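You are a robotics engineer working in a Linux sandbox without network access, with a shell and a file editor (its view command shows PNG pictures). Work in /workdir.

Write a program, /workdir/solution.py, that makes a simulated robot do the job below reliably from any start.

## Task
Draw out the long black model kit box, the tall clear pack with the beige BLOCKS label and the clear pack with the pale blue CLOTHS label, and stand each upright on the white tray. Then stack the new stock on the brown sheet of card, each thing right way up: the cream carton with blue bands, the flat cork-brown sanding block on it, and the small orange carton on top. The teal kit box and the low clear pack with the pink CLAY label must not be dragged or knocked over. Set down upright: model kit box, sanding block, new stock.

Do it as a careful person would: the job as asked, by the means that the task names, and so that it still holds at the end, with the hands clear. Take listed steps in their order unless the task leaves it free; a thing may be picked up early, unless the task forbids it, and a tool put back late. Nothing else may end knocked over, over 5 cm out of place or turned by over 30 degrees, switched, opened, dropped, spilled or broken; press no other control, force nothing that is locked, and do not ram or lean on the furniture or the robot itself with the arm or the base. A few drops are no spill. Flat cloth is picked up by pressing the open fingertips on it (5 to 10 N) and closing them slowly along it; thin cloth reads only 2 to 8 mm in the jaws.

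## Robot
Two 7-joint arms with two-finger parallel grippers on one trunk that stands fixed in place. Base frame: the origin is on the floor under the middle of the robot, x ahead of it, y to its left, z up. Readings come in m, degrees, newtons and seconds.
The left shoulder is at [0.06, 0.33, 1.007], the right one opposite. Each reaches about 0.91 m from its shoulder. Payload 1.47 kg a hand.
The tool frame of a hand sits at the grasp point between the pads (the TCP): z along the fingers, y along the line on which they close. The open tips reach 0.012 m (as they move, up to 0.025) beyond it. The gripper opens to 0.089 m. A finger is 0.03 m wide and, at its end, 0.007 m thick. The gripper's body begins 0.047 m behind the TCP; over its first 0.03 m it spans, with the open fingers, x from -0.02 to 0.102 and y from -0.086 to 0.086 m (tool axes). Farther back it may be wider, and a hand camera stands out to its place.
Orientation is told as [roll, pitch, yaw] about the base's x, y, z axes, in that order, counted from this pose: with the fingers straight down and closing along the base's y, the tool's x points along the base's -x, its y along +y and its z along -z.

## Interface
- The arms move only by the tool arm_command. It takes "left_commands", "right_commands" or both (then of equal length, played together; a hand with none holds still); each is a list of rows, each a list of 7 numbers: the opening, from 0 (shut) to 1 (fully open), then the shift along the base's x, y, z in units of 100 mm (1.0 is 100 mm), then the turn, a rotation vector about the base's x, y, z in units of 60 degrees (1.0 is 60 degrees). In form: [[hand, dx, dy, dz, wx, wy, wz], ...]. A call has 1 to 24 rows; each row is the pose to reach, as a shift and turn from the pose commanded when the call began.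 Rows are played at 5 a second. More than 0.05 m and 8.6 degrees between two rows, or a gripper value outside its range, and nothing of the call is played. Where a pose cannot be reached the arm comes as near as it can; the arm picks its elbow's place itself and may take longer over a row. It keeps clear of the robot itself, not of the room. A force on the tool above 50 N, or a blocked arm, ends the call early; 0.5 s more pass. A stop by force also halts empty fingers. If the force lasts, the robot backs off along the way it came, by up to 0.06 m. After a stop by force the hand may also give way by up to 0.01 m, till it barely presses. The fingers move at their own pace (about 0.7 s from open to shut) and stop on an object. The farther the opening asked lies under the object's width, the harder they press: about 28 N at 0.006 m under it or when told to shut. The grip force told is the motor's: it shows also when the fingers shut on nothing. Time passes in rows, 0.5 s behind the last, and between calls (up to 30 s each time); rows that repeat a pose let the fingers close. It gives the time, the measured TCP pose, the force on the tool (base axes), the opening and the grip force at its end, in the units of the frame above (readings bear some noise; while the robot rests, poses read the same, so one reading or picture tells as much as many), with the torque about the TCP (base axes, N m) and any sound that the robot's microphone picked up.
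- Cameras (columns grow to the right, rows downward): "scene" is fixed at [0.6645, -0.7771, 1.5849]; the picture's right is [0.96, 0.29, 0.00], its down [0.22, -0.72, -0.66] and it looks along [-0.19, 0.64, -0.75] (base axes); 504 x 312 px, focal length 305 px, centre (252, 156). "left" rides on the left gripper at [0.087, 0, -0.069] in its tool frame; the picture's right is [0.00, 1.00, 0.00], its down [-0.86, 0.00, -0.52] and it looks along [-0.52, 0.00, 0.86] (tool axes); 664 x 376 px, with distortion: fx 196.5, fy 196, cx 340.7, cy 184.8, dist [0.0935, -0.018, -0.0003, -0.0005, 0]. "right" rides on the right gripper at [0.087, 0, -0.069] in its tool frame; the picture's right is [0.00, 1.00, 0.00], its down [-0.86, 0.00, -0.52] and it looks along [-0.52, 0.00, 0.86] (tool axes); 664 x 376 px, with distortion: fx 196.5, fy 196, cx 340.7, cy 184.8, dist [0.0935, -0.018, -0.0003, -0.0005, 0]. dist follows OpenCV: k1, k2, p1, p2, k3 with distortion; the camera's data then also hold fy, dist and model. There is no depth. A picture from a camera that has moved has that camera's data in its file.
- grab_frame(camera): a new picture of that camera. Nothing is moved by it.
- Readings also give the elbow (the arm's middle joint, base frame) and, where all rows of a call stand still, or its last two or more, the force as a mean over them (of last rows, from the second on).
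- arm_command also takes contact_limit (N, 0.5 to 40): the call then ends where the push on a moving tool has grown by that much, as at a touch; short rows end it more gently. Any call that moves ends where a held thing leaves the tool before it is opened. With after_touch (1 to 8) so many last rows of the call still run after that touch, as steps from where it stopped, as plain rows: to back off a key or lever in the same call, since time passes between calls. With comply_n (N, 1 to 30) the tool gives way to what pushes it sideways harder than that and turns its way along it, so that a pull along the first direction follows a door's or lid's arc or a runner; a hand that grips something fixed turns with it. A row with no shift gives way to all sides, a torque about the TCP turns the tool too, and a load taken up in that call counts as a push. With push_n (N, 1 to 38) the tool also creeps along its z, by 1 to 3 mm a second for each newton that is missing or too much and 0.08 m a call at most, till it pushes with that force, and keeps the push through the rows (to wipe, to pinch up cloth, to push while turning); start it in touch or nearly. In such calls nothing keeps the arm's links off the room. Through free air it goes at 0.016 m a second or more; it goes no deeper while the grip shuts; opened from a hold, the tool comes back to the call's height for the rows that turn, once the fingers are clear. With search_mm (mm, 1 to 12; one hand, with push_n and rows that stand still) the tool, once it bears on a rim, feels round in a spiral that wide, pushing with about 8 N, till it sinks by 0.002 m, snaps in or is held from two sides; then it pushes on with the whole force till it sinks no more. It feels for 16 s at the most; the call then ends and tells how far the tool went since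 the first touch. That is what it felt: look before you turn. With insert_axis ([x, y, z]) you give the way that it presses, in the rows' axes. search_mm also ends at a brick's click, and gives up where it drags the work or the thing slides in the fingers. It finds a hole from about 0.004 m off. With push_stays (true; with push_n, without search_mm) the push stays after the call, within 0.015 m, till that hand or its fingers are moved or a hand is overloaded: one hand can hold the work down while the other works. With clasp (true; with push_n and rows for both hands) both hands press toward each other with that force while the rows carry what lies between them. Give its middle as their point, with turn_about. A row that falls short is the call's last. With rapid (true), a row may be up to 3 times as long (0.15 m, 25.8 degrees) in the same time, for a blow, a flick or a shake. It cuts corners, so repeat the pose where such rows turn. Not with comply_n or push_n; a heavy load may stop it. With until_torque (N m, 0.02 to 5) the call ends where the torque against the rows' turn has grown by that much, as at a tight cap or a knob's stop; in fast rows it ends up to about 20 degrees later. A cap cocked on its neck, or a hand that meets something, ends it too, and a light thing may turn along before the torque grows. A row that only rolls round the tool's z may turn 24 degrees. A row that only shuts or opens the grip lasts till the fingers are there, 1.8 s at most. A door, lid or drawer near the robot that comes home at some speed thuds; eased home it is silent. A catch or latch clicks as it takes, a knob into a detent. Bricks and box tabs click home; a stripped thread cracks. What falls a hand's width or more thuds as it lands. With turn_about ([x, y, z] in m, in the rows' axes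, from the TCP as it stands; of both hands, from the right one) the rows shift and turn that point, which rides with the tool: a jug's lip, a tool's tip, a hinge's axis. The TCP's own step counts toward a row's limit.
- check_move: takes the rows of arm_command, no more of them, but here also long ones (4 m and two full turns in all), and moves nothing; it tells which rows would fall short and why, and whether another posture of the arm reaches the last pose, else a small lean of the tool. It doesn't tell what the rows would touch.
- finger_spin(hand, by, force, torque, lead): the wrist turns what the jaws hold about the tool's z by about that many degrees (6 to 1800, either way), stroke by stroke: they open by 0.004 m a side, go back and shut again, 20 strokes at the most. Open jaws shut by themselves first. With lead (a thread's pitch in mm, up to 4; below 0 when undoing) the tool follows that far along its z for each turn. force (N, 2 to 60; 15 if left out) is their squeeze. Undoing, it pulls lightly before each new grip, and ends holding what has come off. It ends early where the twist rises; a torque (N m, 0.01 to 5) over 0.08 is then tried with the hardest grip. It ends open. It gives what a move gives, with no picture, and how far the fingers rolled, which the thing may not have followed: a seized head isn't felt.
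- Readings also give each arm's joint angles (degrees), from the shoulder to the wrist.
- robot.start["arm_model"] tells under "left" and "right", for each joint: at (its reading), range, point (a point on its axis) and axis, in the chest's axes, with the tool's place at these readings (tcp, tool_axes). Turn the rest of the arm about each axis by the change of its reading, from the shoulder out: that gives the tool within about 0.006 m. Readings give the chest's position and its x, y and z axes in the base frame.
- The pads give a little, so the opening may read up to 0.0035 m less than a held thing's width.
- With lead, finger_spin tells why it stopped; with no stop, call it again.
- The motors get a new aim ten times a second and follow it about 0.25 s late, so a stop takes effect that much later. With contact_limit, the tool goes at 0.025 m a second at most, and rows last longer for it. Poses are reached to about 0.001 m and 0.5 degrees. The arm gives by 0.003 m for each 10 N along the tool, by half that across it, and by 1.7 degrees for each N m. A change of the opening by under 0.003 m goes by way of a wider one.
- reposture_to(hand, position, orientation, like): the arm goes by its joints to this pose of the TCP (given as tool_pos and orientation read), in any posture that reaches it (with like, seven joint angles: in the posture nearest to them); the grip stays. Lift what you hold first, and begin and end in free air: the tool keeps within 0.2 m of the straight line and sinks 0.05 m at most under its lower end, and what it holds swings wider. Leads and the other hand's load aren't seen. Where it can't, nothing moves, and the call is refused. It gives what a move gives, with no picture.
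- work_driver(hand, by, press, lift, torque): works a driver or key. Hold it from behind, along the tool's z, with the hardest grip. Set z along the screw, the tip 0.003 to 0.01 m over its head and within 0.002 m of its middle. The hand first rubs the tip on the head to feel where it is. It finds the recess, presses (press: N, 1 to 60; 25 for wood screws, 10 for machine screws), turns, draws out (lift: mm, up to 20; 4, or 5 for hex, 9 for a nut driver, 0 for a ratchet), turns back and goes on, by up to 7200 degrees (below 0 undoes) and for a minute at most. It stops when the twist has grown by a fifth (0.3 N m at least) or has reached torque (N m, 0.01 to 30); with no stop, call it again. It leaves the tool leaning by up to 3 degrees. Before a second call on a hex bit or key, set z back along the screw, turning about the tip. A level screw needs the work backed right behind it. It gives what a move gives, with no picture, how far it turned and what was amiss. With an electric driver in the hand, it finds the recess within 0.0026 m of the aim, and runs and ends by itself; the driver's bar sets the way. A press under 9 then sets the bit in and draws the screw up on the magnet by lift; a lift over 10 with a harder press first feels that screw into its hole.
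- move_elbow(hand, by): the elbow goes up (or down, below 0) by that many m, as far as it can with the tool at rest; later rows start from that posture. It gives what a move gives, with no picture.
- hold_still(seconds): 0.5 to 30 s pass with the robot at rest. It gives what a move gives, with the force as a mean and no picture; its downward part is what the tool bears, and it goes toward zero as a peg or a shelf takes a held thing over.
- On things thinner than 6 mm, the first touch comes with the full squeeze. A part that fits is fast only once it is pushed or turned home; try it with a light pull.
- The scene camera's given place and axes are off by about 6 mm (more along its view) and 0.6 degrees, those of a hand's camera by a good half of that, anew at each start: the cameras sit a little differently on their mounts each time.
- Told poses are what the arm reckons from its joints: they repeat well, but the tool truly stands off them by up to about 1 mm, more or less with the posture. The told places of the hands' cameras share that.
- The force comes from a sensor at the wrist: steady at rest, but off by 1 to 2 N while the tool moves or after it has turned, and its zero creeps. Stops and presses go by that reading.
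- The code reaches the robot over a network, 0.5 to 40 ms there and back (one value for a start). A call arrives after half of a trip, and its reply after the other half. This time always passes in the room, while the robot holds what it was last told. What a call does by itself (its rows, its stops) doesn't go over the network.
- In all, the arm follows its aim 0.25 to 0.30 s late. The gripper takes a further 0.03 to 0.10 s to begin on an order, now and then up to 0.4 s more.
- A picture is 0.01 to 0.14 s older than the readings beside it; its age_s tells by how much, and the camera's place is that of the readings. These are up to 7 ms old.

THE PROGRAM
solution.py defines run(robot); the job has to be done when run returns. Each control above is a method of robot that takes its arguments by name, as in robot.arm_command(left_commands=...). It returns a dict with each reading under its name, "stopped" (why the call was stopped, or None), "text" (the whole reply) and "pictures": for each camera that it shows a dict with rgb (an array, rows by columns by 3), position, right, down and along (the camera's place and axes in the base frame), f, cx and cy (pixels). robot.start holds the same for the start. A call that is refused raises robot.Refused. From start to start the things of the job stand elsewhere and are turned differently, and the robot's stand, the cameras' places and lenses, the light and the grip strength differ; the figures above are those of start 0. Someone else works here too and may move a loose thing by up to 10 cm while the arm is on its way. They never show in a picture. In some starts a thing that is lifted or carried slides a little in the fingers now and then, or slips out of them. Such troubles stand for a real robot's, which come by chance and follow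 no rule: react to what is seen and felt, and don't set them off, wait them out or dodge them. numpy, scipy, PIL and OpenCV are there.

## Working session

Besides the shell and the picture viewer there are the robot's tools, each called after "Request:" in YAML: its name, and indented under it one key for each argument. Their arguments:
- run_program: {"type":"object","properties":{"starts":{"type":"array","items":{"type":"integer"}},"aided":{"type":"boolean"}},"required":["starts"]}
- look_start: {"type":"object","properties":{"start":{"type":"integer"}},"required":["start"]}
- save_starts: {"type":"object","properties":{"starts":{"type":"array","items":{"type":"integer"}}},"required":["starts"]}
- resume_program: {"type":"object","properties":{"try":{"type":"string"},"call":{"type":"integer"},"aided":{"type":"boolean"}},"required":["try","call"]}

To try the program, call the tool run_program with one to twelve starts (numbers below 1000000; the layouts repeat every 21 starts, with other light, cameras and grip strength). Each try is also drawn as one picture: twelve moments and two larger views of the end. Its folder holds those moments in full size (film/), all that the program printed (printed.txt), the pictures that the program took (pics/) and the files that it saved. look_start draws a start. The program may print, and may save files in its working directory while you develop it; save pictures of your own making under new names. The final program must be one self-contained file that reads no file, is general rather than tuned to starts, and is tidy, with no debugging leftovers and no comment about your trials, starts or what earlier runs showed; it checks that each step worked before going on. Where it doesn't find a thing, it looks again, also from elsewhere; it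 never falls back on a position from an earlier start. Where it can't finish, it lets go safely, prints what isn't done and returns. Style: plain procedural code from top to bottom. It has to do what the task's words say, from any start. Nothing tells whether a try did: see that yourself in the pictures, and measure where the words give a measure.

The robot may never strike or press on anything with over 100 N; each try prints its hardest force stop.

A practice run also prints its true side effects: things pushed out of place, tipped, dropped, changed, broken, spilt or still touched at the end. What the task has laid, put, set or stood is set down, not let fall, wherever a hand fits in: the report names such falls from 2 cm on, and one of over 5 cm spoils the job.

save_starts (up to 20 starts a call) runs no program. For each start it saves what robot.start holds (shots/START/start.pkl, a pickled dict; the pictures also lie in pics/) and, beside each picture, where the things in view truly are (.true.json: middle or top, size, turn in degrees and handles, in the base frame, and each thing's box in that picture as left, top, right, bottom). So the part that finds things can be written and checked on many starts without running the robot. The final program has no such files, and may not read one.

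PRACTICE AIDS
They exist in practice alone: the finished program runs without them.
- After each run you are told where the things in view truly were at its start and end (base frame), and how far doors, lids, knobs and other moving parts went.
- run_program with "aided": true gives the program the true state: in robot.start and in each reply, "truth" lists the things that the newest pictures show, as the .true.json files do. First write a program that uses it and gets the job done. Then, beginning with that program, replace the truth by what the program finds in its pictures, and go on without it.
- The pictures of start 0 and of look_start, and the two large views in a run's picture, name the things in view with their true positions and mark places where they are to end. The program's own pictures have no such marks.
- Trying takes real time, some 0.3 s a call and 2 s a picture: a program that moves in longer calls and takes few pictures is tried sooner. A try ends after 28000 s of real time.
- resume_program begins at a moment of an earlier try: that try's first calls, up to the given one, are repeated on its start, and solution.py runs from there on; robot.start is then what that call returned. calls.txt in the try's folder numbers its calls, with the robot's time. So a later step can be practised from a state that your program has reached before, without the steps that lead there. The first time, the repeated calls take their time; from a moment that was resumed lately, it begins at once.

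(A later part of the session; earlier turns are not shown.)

View /workdir/v/a.png

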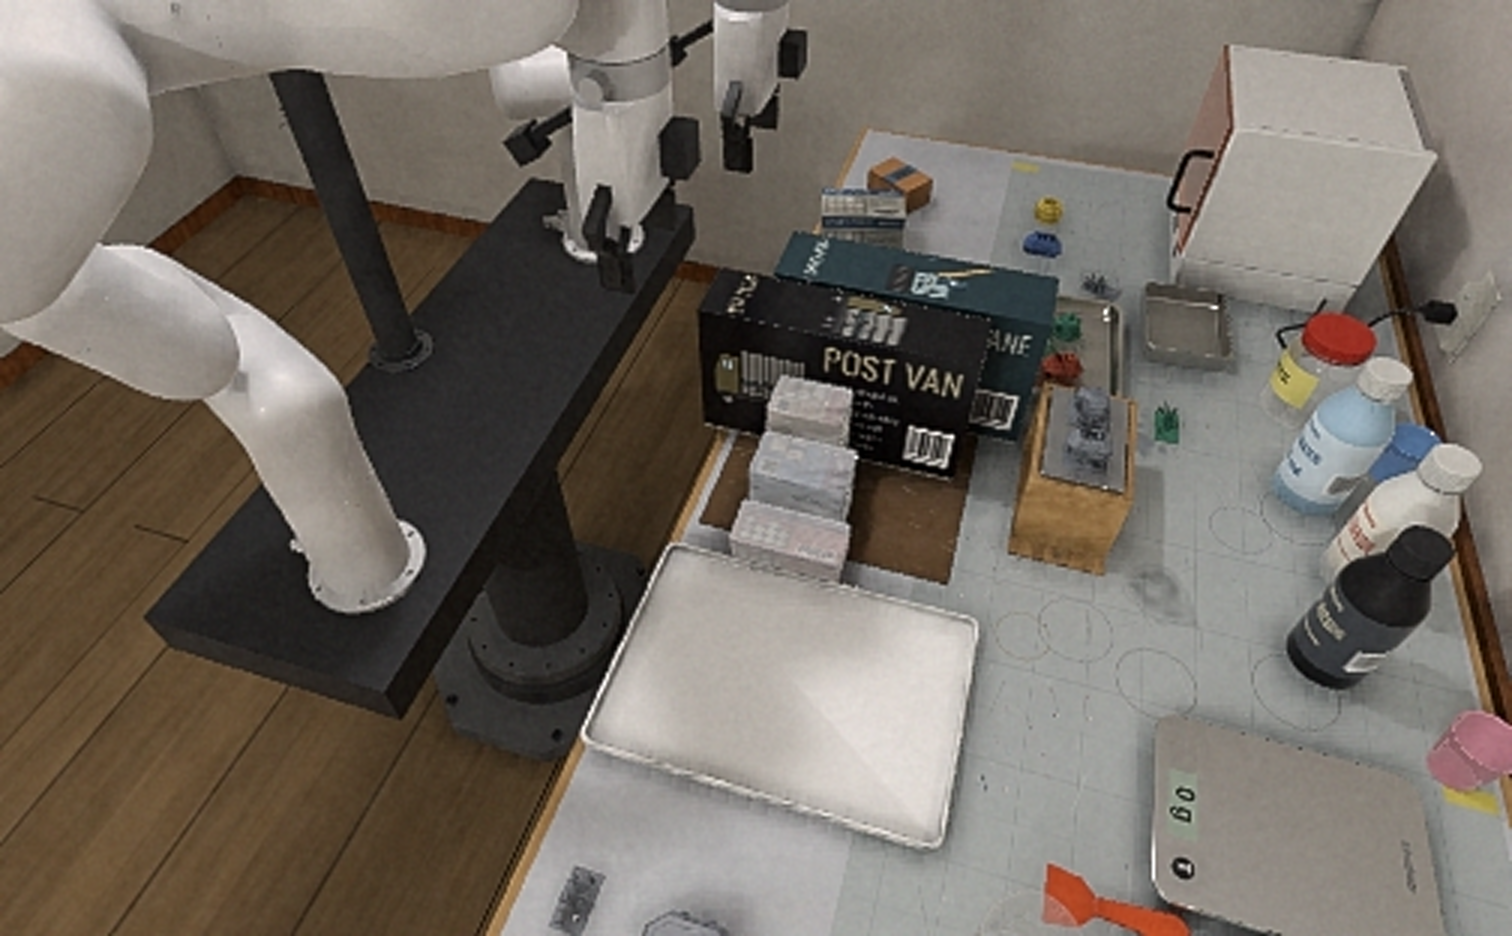

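View /workdir/v/b.png

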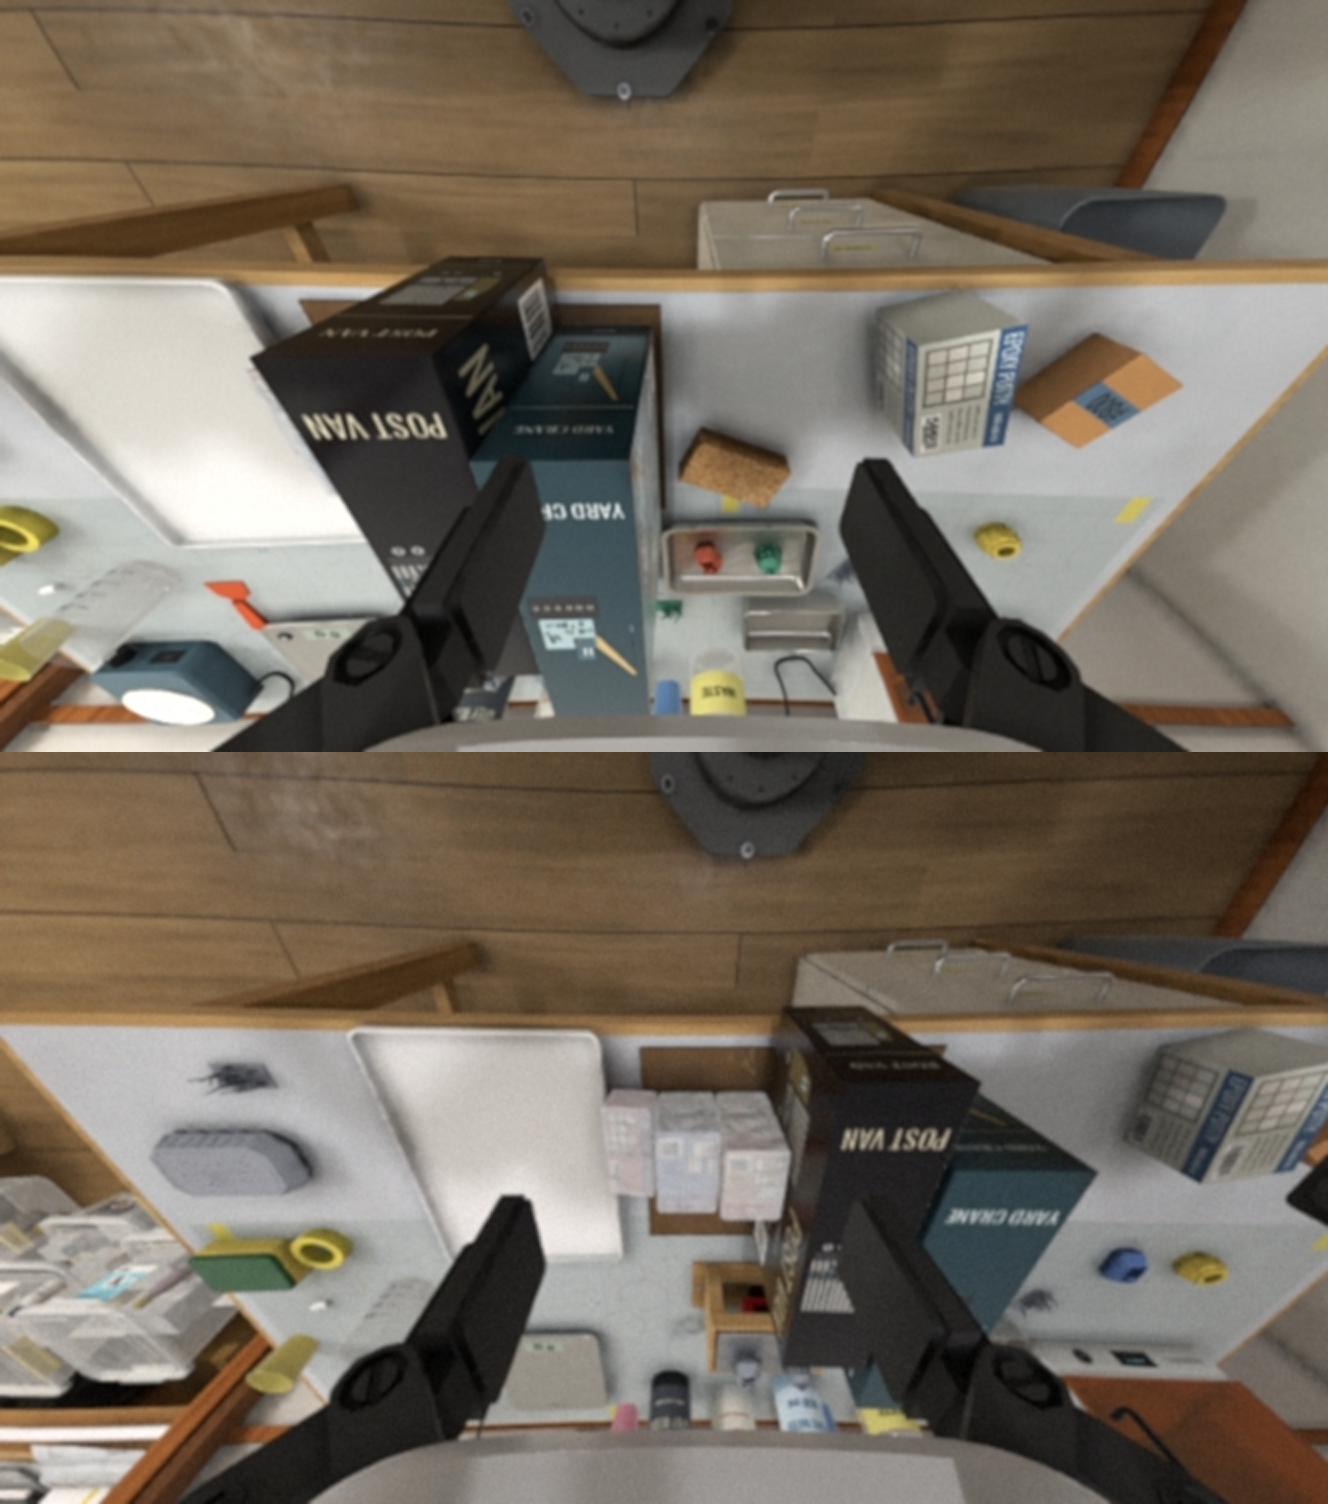

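```bash
cd /workdir; python3 -c "
import pickle,cv2,numpy as np
ims=[]
for s in range(24):
    d=pickle.load(open(f'shots/{s}/start.pkl','rb'))
    p=d['pictures']['scene']
    print(s,p['position'],p['along'],p['f'],p['rgb'].shape,d['left_tool_pos'],d['right_tool_pos'],d['left_orientation'],d['chest position'],d['pictures']['left']['f'],d['pictures']['left']['rgb'].shape)
    im=p['rgb'][:,:,::-1].copy(); cv2.putText(im,str(s),(5,20),0,0.7,(0,0,255),2); ims.append(im)
for k in range(2):
    cv2.imwrite(f'v/a{k}.png',np.vstack([np.hstack(ims[12*k+3*i:12*k+3*i+3]) for i in range(4)]))
"
```

```text
0 [ 0.6645 -0.7771  1.5849] [-0.1918  0.6356 -0.7478] 304.9 (312, 504, 3) [0.37, 0.1276, 1.0712] [0.3577, -0.1594, 1.1184] [0.0, 0.0, 0.0] [-0.0001, 0.0001, 1.0071] 196.5 (376, 664, 3)
1 [ 0.9407 -0.5771  2.0878] [-0.3064  0.3488 -0.8857] 426.2 (312, 504, 3) [0.359, 0.1553, 1.1149] [0.3748, -0.1153, 1.0812] [0.0, 0.1, -0.1] [0.0003, 0.0, 1.007] 196.5 (376, 664, 3)
2 [ 1.0348 -0.1268  1.7803] [-0.5319  0.1162 -0.8388] 407.3 (312, 504, 3) [0.3598, 0.1547, 1.1166] [0.3519, -0.1711, 1.1227] [-0.1, 0.1, -0.1] [0.0, 0.0001, 1.007] 196.5 (376, 664, 3)
3 [ 0.7663 -0.7887  1.9861] [-0.2153  0.5321 -0.8188] 376.2 (312, 504, 3) [0.3547, 0.1663, 1.1056] [0.4499, -0.1083, 1.0504] [0.0, 0.0, 0.0] [0.0, 0.0001, 1.007] 196.5 (376, 664, 3)
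4 [ 0.9001 -0.3247  1.8077] [-0.3991  0.2638 -0.8782] 317.2 (312, 504, 3) [0.3818, 0.262, 1.1417] [0.3767, -0.1079, 1.1047] [0.0, -0.1, 0.0] [0.0, 0.0001, 1.007] 196.5 (376, 664, 3)
5 [ 0.7436 -0.6205  1.7047] [-0.2993  0.4725 -0.8289] 281.7 (312, 504, 3) [0.4016, 0.23, 1.0624] [0.3605, -0.1524, 1.1371] [-0.1, 0.0, 0.1] [-0.0001, 0.0, 1.007] 196.5 (376, 664, 3)
6 [1.0883 0.5288 1.6807] [-0.5488 -0.3965 -0.7359] 371.1 (312, 504, 3) [0.343, 0.1891, 1.131] [0.3817, -0.0878, 1.0939] [0.0, 0.0, 0.0] [-0.0001, -0.0002, 1.0068] 196.5 (376, 664, 3)
7 [1.1455 0.0981 1.7852] [-0.6018 -0.1083 -0.7913] 426.1 (312, 504, 3) [0.3709, 0.1268, 1.0828] [0.4007, -0.231, 1.0383] [0.0, 0.0, 0.0] [0.0, 0.0001, 1.0071] 196.5 (376, 664, 3)
8 [ 0.5007 -0.1625  1.9521] [-0.0779  0.0783 -0.9939] 291.6 (312, 504, 3) [0.4246, 0.1836, 1.0605] [0.3533, -0.1687, 1.1429] [0.1, 0.0, -0.1] [0.0, 0.0001, 1.0071] 196.5 (376, 664, 3)
9 [ 0.5541 -0.3034  1.9175] [-0.0589  0.2012 -0.9778] 293.3 (312, 504, 3) [0.4385, 0.1491, 1.0685] [0.4192, -0.1966, 1.0686] [0.0, 0.0, -0.1] [0.0001, 0.0, 1.0071] 196.5 (376, 664, 3)
10 [ 1.019  -0.4577  1.6034] [-0.5473  0.3628 -0.7542] 338.5 (312, 504, 3) [0.3518, 0.172, 1.1001] [0.3615, -0.1499, 1.0875] [0.0, 0.0, 0.0] [0.0001, 0.0, 1.0069] 196.5 (376, 664, 3)
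11 [ 0.9171 -0.6199  1.6711] [-0.3556  0.4635 -0.8116] 300.5 (312, 504, 3) [0.4309, 0.1695, 1.0392] [0.3512, -0.1739, 1.1341] [0.1, 0.0, 0.0] [0.0, -0.0001, 1.007] 196.5 (376, 664, 3)
12 [ 0.5919 -0.568   1.7497] [-0.1217  0.5001 -0.8574] 274.1 (312, 504, 3) [0.3856, 0.2551, 1.0515] [0.3831, -0.0818, 1.0975] [0.1, -0.1, 0.2] [0.0, 0.0, 1.0071] 196.5 (376, 664, 3)
13 [ 1.0311 -0.4393  1.6756] [-0.5233  0.3278 -0.7866] 335.5 (312, 504, 3) [0.3483, 0.1785, 1.1211] [0.4231, -0.1878, 1.0646] [0.0, 0.0, -0.1] [-0.0, 0.0001, 1.0071] 196.5 (376, 664, 3)
14 [ 1.1406 -0.0579  1.8012] [-0.5257  0.1507 -0.8372] 375.5 (312, 504, 3) [0.3332, 0.2047, 1.1294] [0.3876, -0.0541, 1.1059] [0.1, 0.0, -0.1] [-0.0001, -0.0, 1.007] 196.5 (376, 664, 3)
15 [1.0018 0.3475 1.7437] [-0.5586 -0.3097 -0.7694] 428.6 (312, 504, 3) [0.4168, 0.2014, 1.0688] [0.3756, -0.1112, 1.1155] [0.0, 0.0, 0.0] [-0.0001, -0.0001, 1.0072] 196.5 (376, 664, 3)
16 [ 1.0552 -0.2867  1.755 ] [-0.492   0.2242 -0.8412] 365.4 (312, 504, 3) [0.5076, 0.3196, 1.0357] [0.4487, -0.1128, 1.0538] [0.2, -0.2, -0.1] [0.0, 0.0, 1.0068] 196.5 (376, 664, 3)
17 [0.9943 0.5249 1.7347] [-0.4936 -0.4301 -0.7559] 400.6 (312, 504, 3) [0.4216, 0.1898, 1.0735] [0.3753, -0.1137, 1.093] [-0.1, -0.1, 0.0] [-0.0, -0.0, 1.007] 196.5 (376, 664, 3)
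18 [ 0.4972 -1.0004  1.8166] [ 0.0678  0.7298 -0.6803] 424.5 (312, 504, 3) [0.4225, 0.1892, 1.0785] [0.3595, -0.1549, 1.1411] [0.0, 0.0, 0.0] [0.0001, -0.0001, 1.0071] 196.5 (376, 664, 3)
19 [0.9895 0.4457 1.7349] [-0.5356 -0.3448 -0.7709] 404.1 (312, 504, 3) [0.3969, 0.2387, 1.0606] [0.3832, -0.0799, 1.1292] [0.0, -0.1, 0.0] [-0.0001, -0.0001, 1.007] 196.5 (376, 664, 3)
20 [ 0.8495 -0.4828  1.7964] [-0.3143  0.3236 -0.8925] 313.6 (312, 504, 3) [0.3577, 0.16, 1.0872] [0.3749, -0.1142, 1.1359] [0.0, 0.0, 0.0] [0.0001, -0.0, 1.007] 196.5 (376, 664, 3)
21 [ 1.0589 -0.8884  1.8292] [-0.423   0.5523 -0.7183] 420.6 (312, 504, 3) [0.3594, 0.1565, 1.1242] [0.374, -0.1157, 1.0806] [0.0, 0.0, 0.0] [0.0001, 0.0001, 1.0069] 196.5 (376, 664, 3)
22 [ 0.7937 -0.5607  1.7114] [-0.3013  0.4482 -0.8417] 291.5 (312, 504, 3) [0.3418, 0.1913, 1.1191] [0.4338, -0.1616, 1.0424] [0.0, 0.0, 0.0] [-0.0001, -0.0, 1.0071] 196.5 (376, 664, 3)
23 [0.9326 0.4887 1.7163] [-0.4463 -0.4561 -0.7699] 357.0 (312, 504, 3) [0.4168, 0.2012, 1.073] [0.3646, -0.1431, 1.0889] [0.0, 0.0, 0.0] [-0.0001, 0.0, 1.0068] 196.5 (376, 664, 3)
```

View /workdir/v/a0.png

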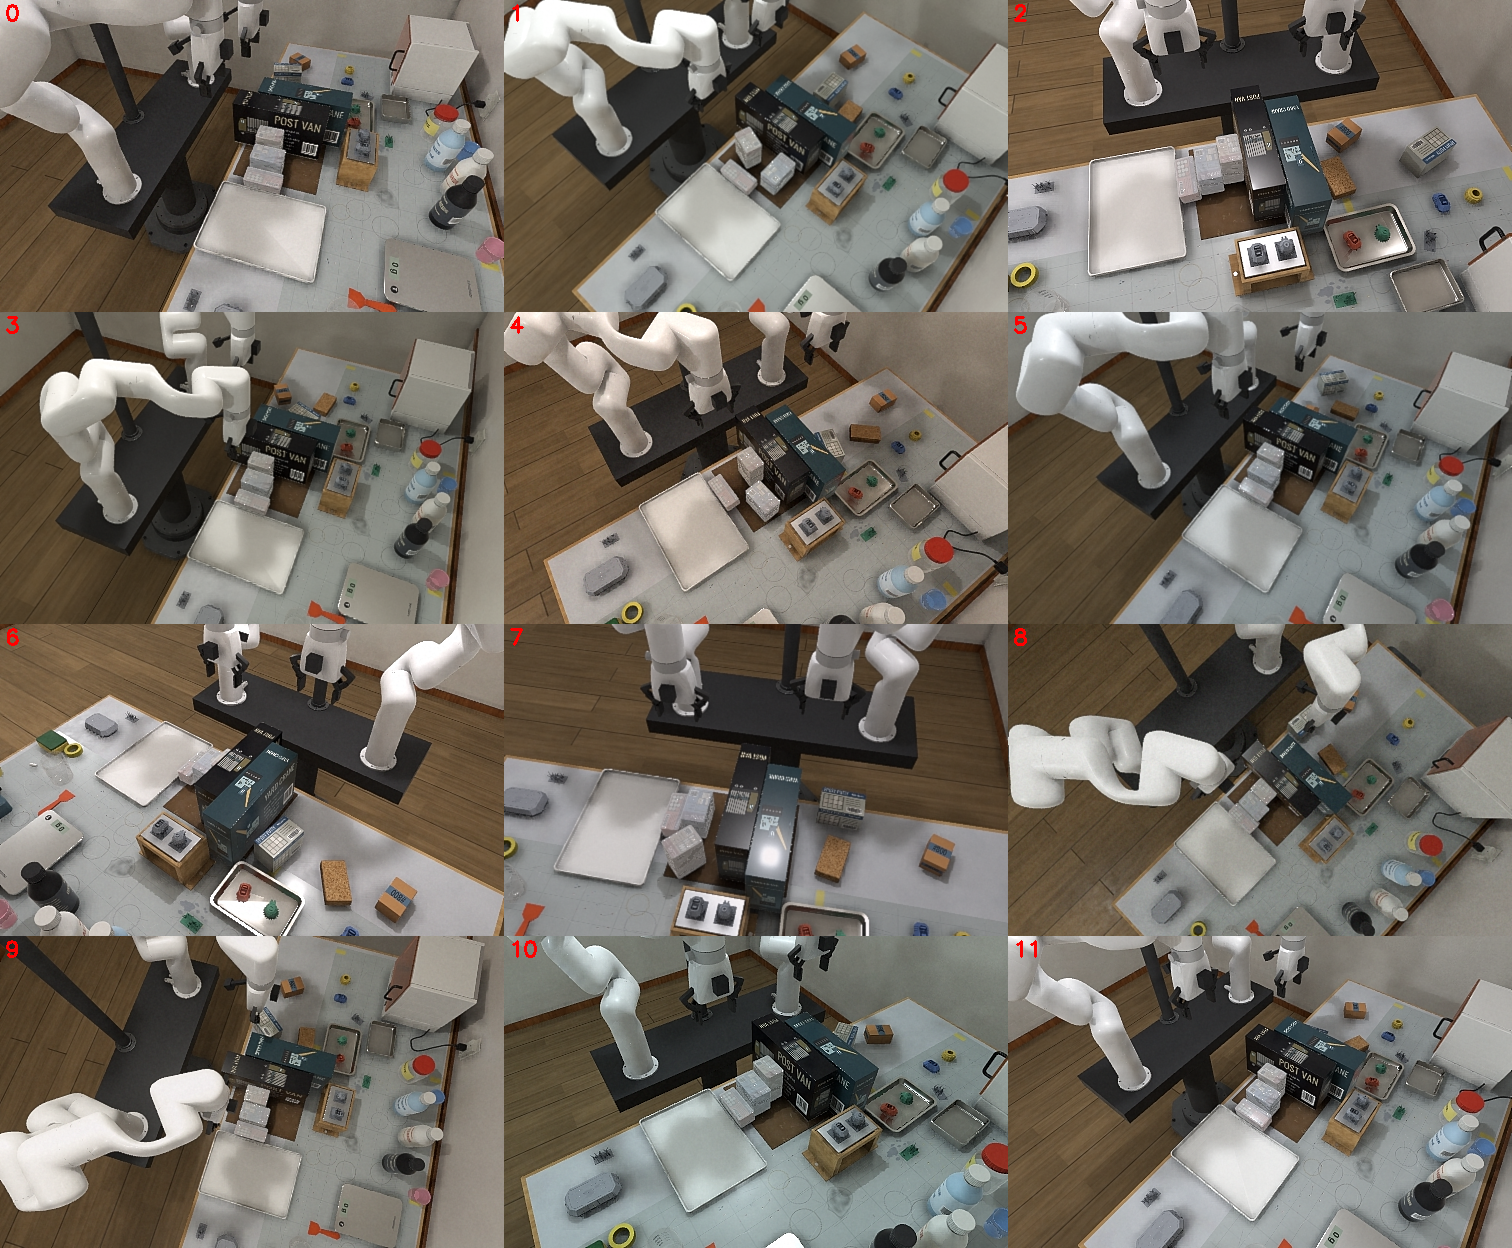

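View /workdir/v/a1.png

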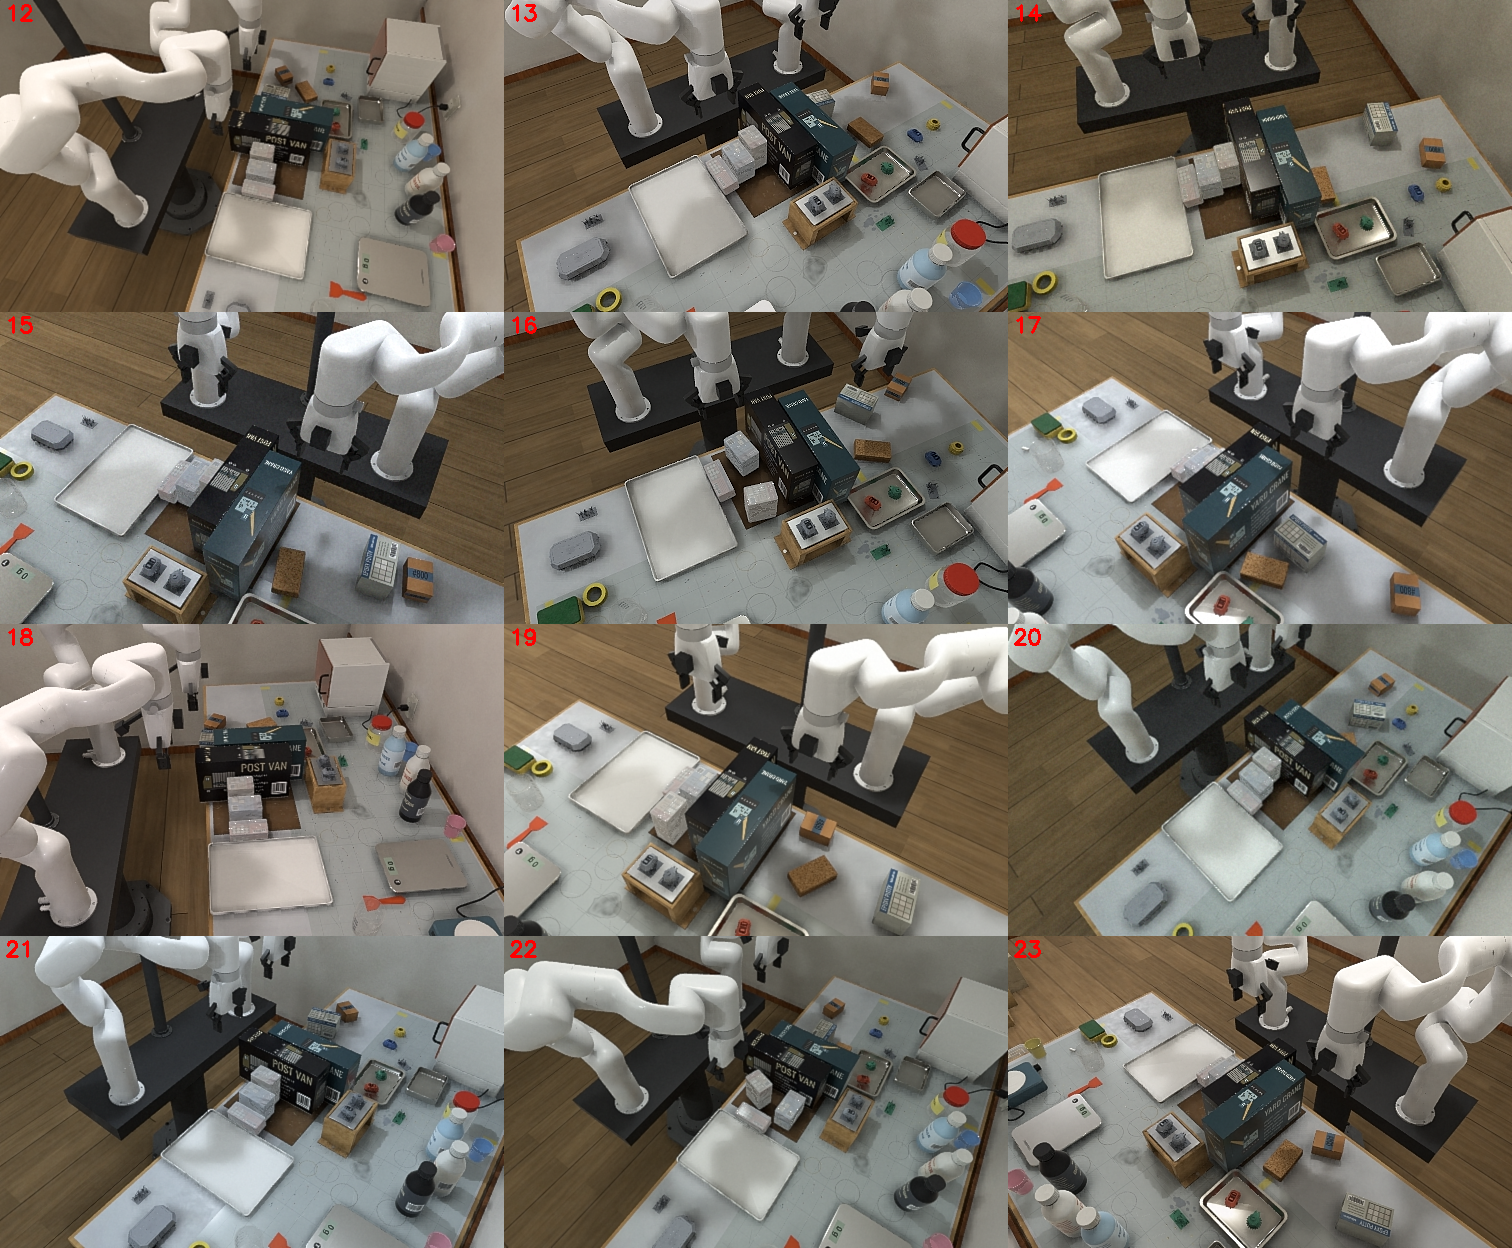

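```bash
cd /workdir; cat > dev/base.py <<'E'
import pickle, time, os
import numpy as np, cv2
from scipy.spatial.transform import Rotation as Rot
DOWN=np.diag([-1.,1.,-1.])
S={}
def note(r):
    S['last']=r
    return r
def pose(h):
    r=S['last']
    return np.array(r[h+'_tool_pos']), Rot.from_euler('xyz',r[h+'_orientation'],degrees=True).as_matrix()@DOWN
def facing(phi,lean=0.0):
    # camera side of the hand toward azimuth phi; lean>0 swings the fingers toward the camera side
    return Rot.from_euler('z',phi,degrees=True).as_matrix()@np.diag([1.,-1.,-1.])@Rot.from_euler('y',lean,degrees=True).as_matrix()
def heading(h,p,R):
    az=np.degrees(np.arctan2(p[1]-(0.33 if h=='left' else -0.33),p[0]-0.06))
    phi=np.degrees(np.arctan2(R[0,1],-R[1,1]))
    return az+(phi-az+180)%360-180
def move(h,p=None,R=None,grip=None,step=0.04,**kw):
    p0,R0=pose(h)
    p=p0 if p is None else np.array(p,float); R=R0 if R is None else R
    if grip is not None: S[h]=grip
    a0,a1=heading(h,p0,R0),heading(h,p,R)
    t0=Rot.from_matrix(facing(a0).T@R0).as_rotvec(); t1=Rot.from_matrix(facing(a1).T@R).as_rotvec()
    n=int(max(1,np.ceil(np.linalg.norm(p-p0)/step),np.ceil((abs(a1-a0)+np.degrees(np.linalg.norm(t1-t0)))/7.5)))
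    path=[(p0+(p-p0)*s,facing(a0+(a1-a0)*s)@Rot.from_rotvec(t0+(t1-t0)*s).as_matrix()) for s in np.arange(1,n+1)/n]
    for i in range(0,n,24):
        p0,R0=pose(h)
        rows=[[S[h],*((q-p0)*10),*(Rot.from_matrix(Q@R0.T).as_rotvec(degrees=True)/60)] for q,Q in path[i:i+24]]
        r=note(S['robot'].arm_command(**{h+'_commands':[[float(v) for v in x] for x in rows]},**kw))
        if r['stopped']:
            print('stopped',r['stopped']); break
    return r
def snap(c,tag=''):
    r=S['robot'].grab_frame(camera=c)
    S['shots'].append(dict(tag=tag,cam=c,pic=r['pictures'][c],truth=r.get('truth'),read={k:v for k,v in S['last'].items() if k not in('pictures','truth','text','arm_model')}))
    return r
def begin(robot):
    S.update(robot=robot,last=robot.start,left=1.0,right=1.0,shots=[])
def dump():
    pickle.dump(S['shots'],open('shots.pkl','wb'))
E
cat dev/base.py > solution.py; cat >> solution.py <<'E'
def run(robot):
    begin(robot)
    print(os.getcwd(), os.listdir('.'), os.cpu_count())
    c=robot.start['pictures']['scene']
    r=move('right',[0.45,-0.35,1.2],facing(90))
    print({k:v for k,v in r.items() if k not in('pictures','truth')}, r['pictures'].keys())
    z=c['down']; p=c['position']+0.36*c['along']+0.11*z
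    for x in (c['along'],c['right']):
        R=np.stack([x,np.cross(z,x),z],1); R=Rot.from_matrix(R).as_matrix()
        r=move('right',p,R,grip=1.0); print(r['text'])
        for g in ((1.0,0.8,0.6,0.0) if x is c['along'] else (1.0,)):
            move('right',grip=g)
            r=snap('scene','hand'); snap('right','fing')
    print({k:v for k,v in r.items() if k not in('pictures',)})
    move('right',[0.5,-0.35,1.15],facing(0))
    for p,R in (([0.5,-0.35,1.1],facing(0)),([0.5,-0.35,1.1],facing(0,25)),([0.5,-0.15,1.08],facing(0,25)),([0.55,-0.15,1.05],facing(-90,10))):
        r=move('right',p,R); print(r['right_tool_pos'],r['right_joint angles']); snap('right','s')
    for p,R in (([0.5,0.25,1.1],facing(-90,20)),([0.5,0.35,1.05],facing(0,20)),([0.52,0.35,1.05],facing(90,10)),([0.465,0.347,0.93],facing(14,0))):
        r=move('left',p,R); print(r['left_tool_pos'],r['left_joint angles']); snap('left','s')
    dump()
E
```

```text
(no output)
```

Request:
run_program:
  starts: [0]
  aided: true

```text
start 0: the program ran to its end; ended at 39 s after 35 calls; force stops 0; side effects: none; picture: runs/003_start0/film.png
truly, at the start (base frame, m): model kit box middle [0.52, -0.028, 0.892], turned -90.0 degrees; drying tray middle [0.56, -0.361, 0.806], turned 0.0 degrees; sanding block pack middle [0.505, -0.096, 0.859], turned -90.0 degrees; cloth pack middle [0.515, -0.156, 0.844], turned -90.0 degrees; putty box middle [0.465, 0.347, 0.838], turned 14.0 degrees; cardboard sheet middle [0.55, -0.05, 0.802], turned 0.0 degrees; sanding block middle [0.605, 0.182, 0.815], turned 67.0 degrees; sanding sponge pack middle [0.493, 0.492, 0.822], turned -123.0 degrees; model kit box middle [0.58, 0.055, 0.894], turned -90.0 degrees; clay pack middle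 [0.52, -0.215, 0.823], turned 0.0 degrees
truly, at the end (base frame, m): model kit box middle [0.52, -0.028, 0.892], turned -90.0 degrees; drying tray middle [0.56, -0.361, 0.806], turned 0.0 degrees; sanding block pack middle [0.505, -0.096, 0.859], turned -90.0 degrees; cloth pack middle [0.515, -0.156, 0.844], turned -90.0 degrees; putty box middle [0.465, 0.347, 0.838], turned 14.0 degrees; cardboard sheet middle [0.55, -0.05, 0.802], turned 0.0 degrees; sanding block middle [0.605, 0.182, 0.815], turned 67.0 degrees; sanding sponge pack middle [0.493, 0.492, 0.822], turned -123.0 degrees; model kit box middle [0.58, 0.055, 0.894], turned -90.0 degrees; clay pack middle [0.52, -0.215, 0.823], turned 0.0 degrees; cockpit print middle [0.79, -0.08, 0.918], turned -90.0 degrees; printed cockpit middle [0.72, 0.42, 0.812], turned -90.0 degrees; turret print middle [0.79, -0.018, 0.921], turned -90.0 degrees; loaded build plate middle [0.79, -0.05, 0.856], turned -90.0 degrees; printed collar middle [0.72, 0.51, 0.813], turned -50.0 degrees; printed turret middle [0.77, 0.24, 0.817], turned -70.0 degrees
0.0001, 0.0, 1.0]]
{'stopped': None, 'text': 'taken', 'taken': '', 'truth': [{'name': 'model kit box', 'centre': [0.52, -0.028, 0.892], 'size': [0.076, 0.3, 0.176], 'yaw': -90.0, 'tilt': 0, 'foot_top_z': [0.804, 0.98]}, {'name': 'drying tray', 'centre': [0.56, -0.361, 0.806], 'size': [0.33, 0.235, 0.013], 'yaw': 0.0, 'tilt': 0, 'foot_top_z': [0.8, 0.813]}, {'name': 'cloth pack', 'centre': [0.515, -0.156, 0.844], 'size': [0.06, 0.1, 0.08], 'yaw': -90.0, 'tilt': 0, 'foot_top_z': [0.804, 0.884]}, {'name': 'putty box', 'centre': [0.465, 0.347, 0.838], 'size': [0.115, 0.07, 0.076], 'yaw': 14.0, 'tilt': 0, 'foot_top_z': [0.8, 0.876]}, {'name': 'cardboard sheet', 'centre':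 [0.55, -0.05, 0.802], 'size': [0.275, 0.31, 0.004], 'yaw': 0.0, 'tilt': 0, 'foot_top_z': [0.8, 0.804]}, {'name': 'sanding block', 'centre': [0.605, 0.182, 0.815], 'size': [0.11, 0.062, 0.03], 'yaw': 67.0, 'tilt': 0, 'foot_top_z': [0.8, 0.83]}, {'name': 'sanding sponge pack', 'centre': [0.493, 0.492, 0.822], 'size': [0.057, 0.085, 0.045], 'yaw': -123.0, 'tilt': 0, 'foot_top_z': [0.8, 0.845]}, {'name': 'model kit box', 'centre': [0.58, 0.055, 0.894], 'size': [0.084, 0.3, 0.181], 'yaw': -90.0, 'tilt': 0, 'foot_top_z': [0.804, 0.985]}, {'name': 'clay pack', 'centre': [0.52, -0.215, 0.823], 'size': [0.115, 0.05, 0.04], 'yaw': 0.0, 'tilt': 7, 'foot_top_z': [0.8, 0.846]}, {'name': 'printed hull', 'centre': [0.55, -0.65, 0.815], 'size': [0.13, 0.078, 0.03], 'yaw': -90.0, 'tilt': 0, 'foot_top_z': [0.8, 0.83]}, {'name': 'masking tape', 'centre': [0.69, -0.625, 0.809], 'size': [0.056, 0.053, 0.018], 'yaw': -90.0, 'tilt': 0, 'foot_top_z': [0.8, 0.818]}, {'name': 'sponge', 'centre': [0.71, -0.71, 0.816], 'corners': [[0.74, -0.755, 0.803], [0.74, -0.665, 0.803], [0.68, -0.665, 0.803], [0.68, -0.755, 0.829]], 'top_z': 0.832}, {'name': 'beaker', 'centre': [0.79, -0.55, 0.845], 'size': [0.072, 0.072, 0.09], 'yaw': -90.0, 'tilt': 0, 'foot_top_z': [0.8, 0.89]}]}
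[0.5003, -0.3507, 1.1002] [59.9, -13.4, -54.8, 102.5, -11.1, 85.4, 6.8]
[0.4999, -0.3502, 1.0998] [49.2, -36.9, -39.8, 127.7, -31.5, 59.3, 21.6]
[0.5, -0.1496, 1.0802] [56.0, -20.0, -25.5, 124.1, -25.7, 54.2, 41.8]
[0.5503, -0.1501, 1.0497] [50.4, 13.4, -30.3, 88.5, -2.6, 83.4, 110.9]
[0.4999, 0.2499, 1.1002] [39.1, -9.3, -35.6, 105.7, 14.8, 81.0, -88.4]
[0.5003, 0.3504, 1.0503] [14.2, -23.4, -15.1, 132.0, -7.3, 50.7, 3.0]
[0.52, 0.3495, 1.0491] [2.3, -3.5, 0.2, 107.8, -10.2, 76.6, 95.0]
[0.4645, 0.3472, 0.9305] [6.2, -9.9, -8.3, 133.8, -1.8, 56.1, 12.9]
```

```bash
cd /workdir; ls runs/003_start0 runs/003_start0/*/ | head -70; head -c 2500 runs/003_start0/printed.txt; head -5 runs/003_start0/calls.txt | cut -c1-300; python3 -c "
import pickle,cv2,numpy as np,glob
S=pickle.load(open(glob.glob('runs/003_start0/**/shots.pkl',recursive=True)[0],'rb'))
ims=[s['pic']['rgb'][:,100:400,::-1] for s in S if s['tag']=='hand']
ims.append(ims[0]*0)
cv2.imwrite('v/a.png',cv2.resize(np.vstack([np.hstack(ims[:3]),np.hstack(ims[3:])]),None,fx=1.7,fy=1.7,interpolation=cv2.INTER_CUBIC))
ims=[s['pic']['rgb'][:,:,::-1] for s in S if s['tag']=='s']
cv2.imwrite('v/b.png',np.vstack([np.hstack(ims[i:i+2]) for i in range(0,8,2)]))
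"
```

```text
runs/003_start0:
calls.txt
film
film.png
pics
printed.txt
shots.pkl
solution.py

runs/003_start0/film/:
00_0s.png
01_5s.png
02_6s.png
03_7s.png
04_8s.png
05_9s.png
06_15s.png
07_20s.png
08_26s.png
09_32s.png
10_39s.png
11_39s.png

runs/003_start0/pics/:
000_left.json
000_left.png
000_right.json
000_right.png
000_scene.json
000_scene.png
005_scene.json
005_scene.png
006_right.json
006_right.png
008_scene.json
008_scene.png
009_right.json
009_right.png
011_scene.json
011_scene.png
012_right.json
012_right.png
014_scene.json
014_scene.png
015_right.json
015_right.png
019_scene.json
019_scene.png
020_right.json
020_right.png
023_right.json
023_right.png
026_right.json
026_right.png
028_right.json
028_right.png
031_right.json
031_right.png
033_left.json
033_left.png
036_left.json
036_left.png
038_left.json
038_left.png
041_left.json
041_left.png
/workdir/runs/003_start0 ['.link', 'solution.py', 'printed.txt', 'pics'] 2
{'stopped': None, 'text': "t: 3.0\nleft_tool_pos: [0.37, 0.1276, 1.0712]\nleft_orientation: [0.0, 0.0, 0.0]\nleft_ft_force: [0.1, 0.2, -0.2]\nleft_ft_torque: [-0.03, 0.02, 0.0]\nleft_finger_gap: 0.0887\nleft_finger_force: 0.0\nleft_joint angles: [59.2, -22.9, -21.1, 120.6, -8.1, 81.0, -139.1]\nleft_elbow: [0.041, 0.399, 1.296]\nright_tool_pos: [0.4501, -0.3505, 1.2001]\nright_orientation: [0.0, 0.1, -90.1]\nright_ft_force: [0.5, 0.0, -2.0]\nright_ft_torque: [0.01, 0.07, -0.02]\nright_finger_gap: 0.0887\nright_finger_force: 0.1\nright_joint angles: [39.3, -14.3, -33.9, 90.0, -7.9, 101.9, -85.3]\nright_elbow: [0.055, -0.3719, 1.3019]\nright joints allow a turn about the tool's z of: [260.0, -140.0]\nchest position: [-0.0001, 0.0001, 1.0071]\nchest axes: [[1.0, 0.0, 0.0], [0.0, 1.0, 0.0], [0.0, 0.0, 1.0]]", 't': 3.0, 'left_tool_pos': [0.37, 0.1276,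 1.0712], 'left_orientation': [0.0, 0.0, 0.0], 'left_ft_force': [0.1, 0.2, -0.2], 'left_ft_torque': [-0.03, 0.02, 0.0], 'left_finger_gap': 0.0887, 'left_finger_force': 0.0, 'left_joint angles': [59.2, -22.9, -21.1, 120.6, -8.1, 81.0, -139.1], 'left_elbow': [0.041, 0.399, 1.296], 'right_tool_pos': [0.4501, -0.3505, 1.2001], 'right_orientation': [0.0, 0.1, -90.1], 'right_ft_force': [0.5, 0.0, -2.0], 'right_ft_torque': [0.01, 0.07, -0.02], 'right_finger_gap': 0.0887, 'right_finger_force': 0.1, 'right_joint angles': [39.3, -14.3, -33.9, 90.0, -7.9, 101.9, -85.3], 'right_elbow': [0.055, -0.3719, 1.3019], "right joints allow a turn about the tool's z of": [260.0, -140.0], 'chest position': [-0.0001, 0.0001, 1.0071], 'chest axes': [[1.0, 0.0, 0.0], [0.0, 1.0, 0.0], [0.0, 0.0, 1.0]]} dict_keys([])
t: 5.3
left_tool_pos: [0.3701, 0.1277, 1.0712]
left_orientation: [0.0, 0.0, 0.0]
left_ft_force: [0.0, -0.1, -0.1]
left_ft_torque: [0.01, -0.02, 0.0]
left_finger_gap: 0.0887
left_finger_force: 0.1
left_joint angles: [59.2, -22.9, -21.1, 120.6, -8.1, 81.0, -139.1]
left_elbow: [0.041, 0.399, 1.296]
right_tool_pos: [0.6192, -0.6268, 1.2429]
right_orientation: [-0.3, -48.5, -72.8]
right_ft_force: [-0.3, 0.9, -1.6]
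right_ft_torque: [-0.25, -0.12, 0.0]
right_finger_gap: 0.0887
right_finger_force: 0.0
right_joint angles: [23.8, 16.5, -49.9, 75.4, -26.6, 63.5, -122.8]
right_elbow: [0.1819, -0.3201, 1.2779]
right joints allow a turn about the tool's z of: [330.0, -50.0]
chest position: [-0.0, 0.0002, 1.0071]
chest axes: [[1.0, 0.0, -0.0001], [0.0, 1.0, -0.0001], [0.01 3.0 s arm_command
2 5.3 s arm_command
3 6.1 s arm_command
4 6.1 s grab_frame
5 6.1 s grab_frame
```

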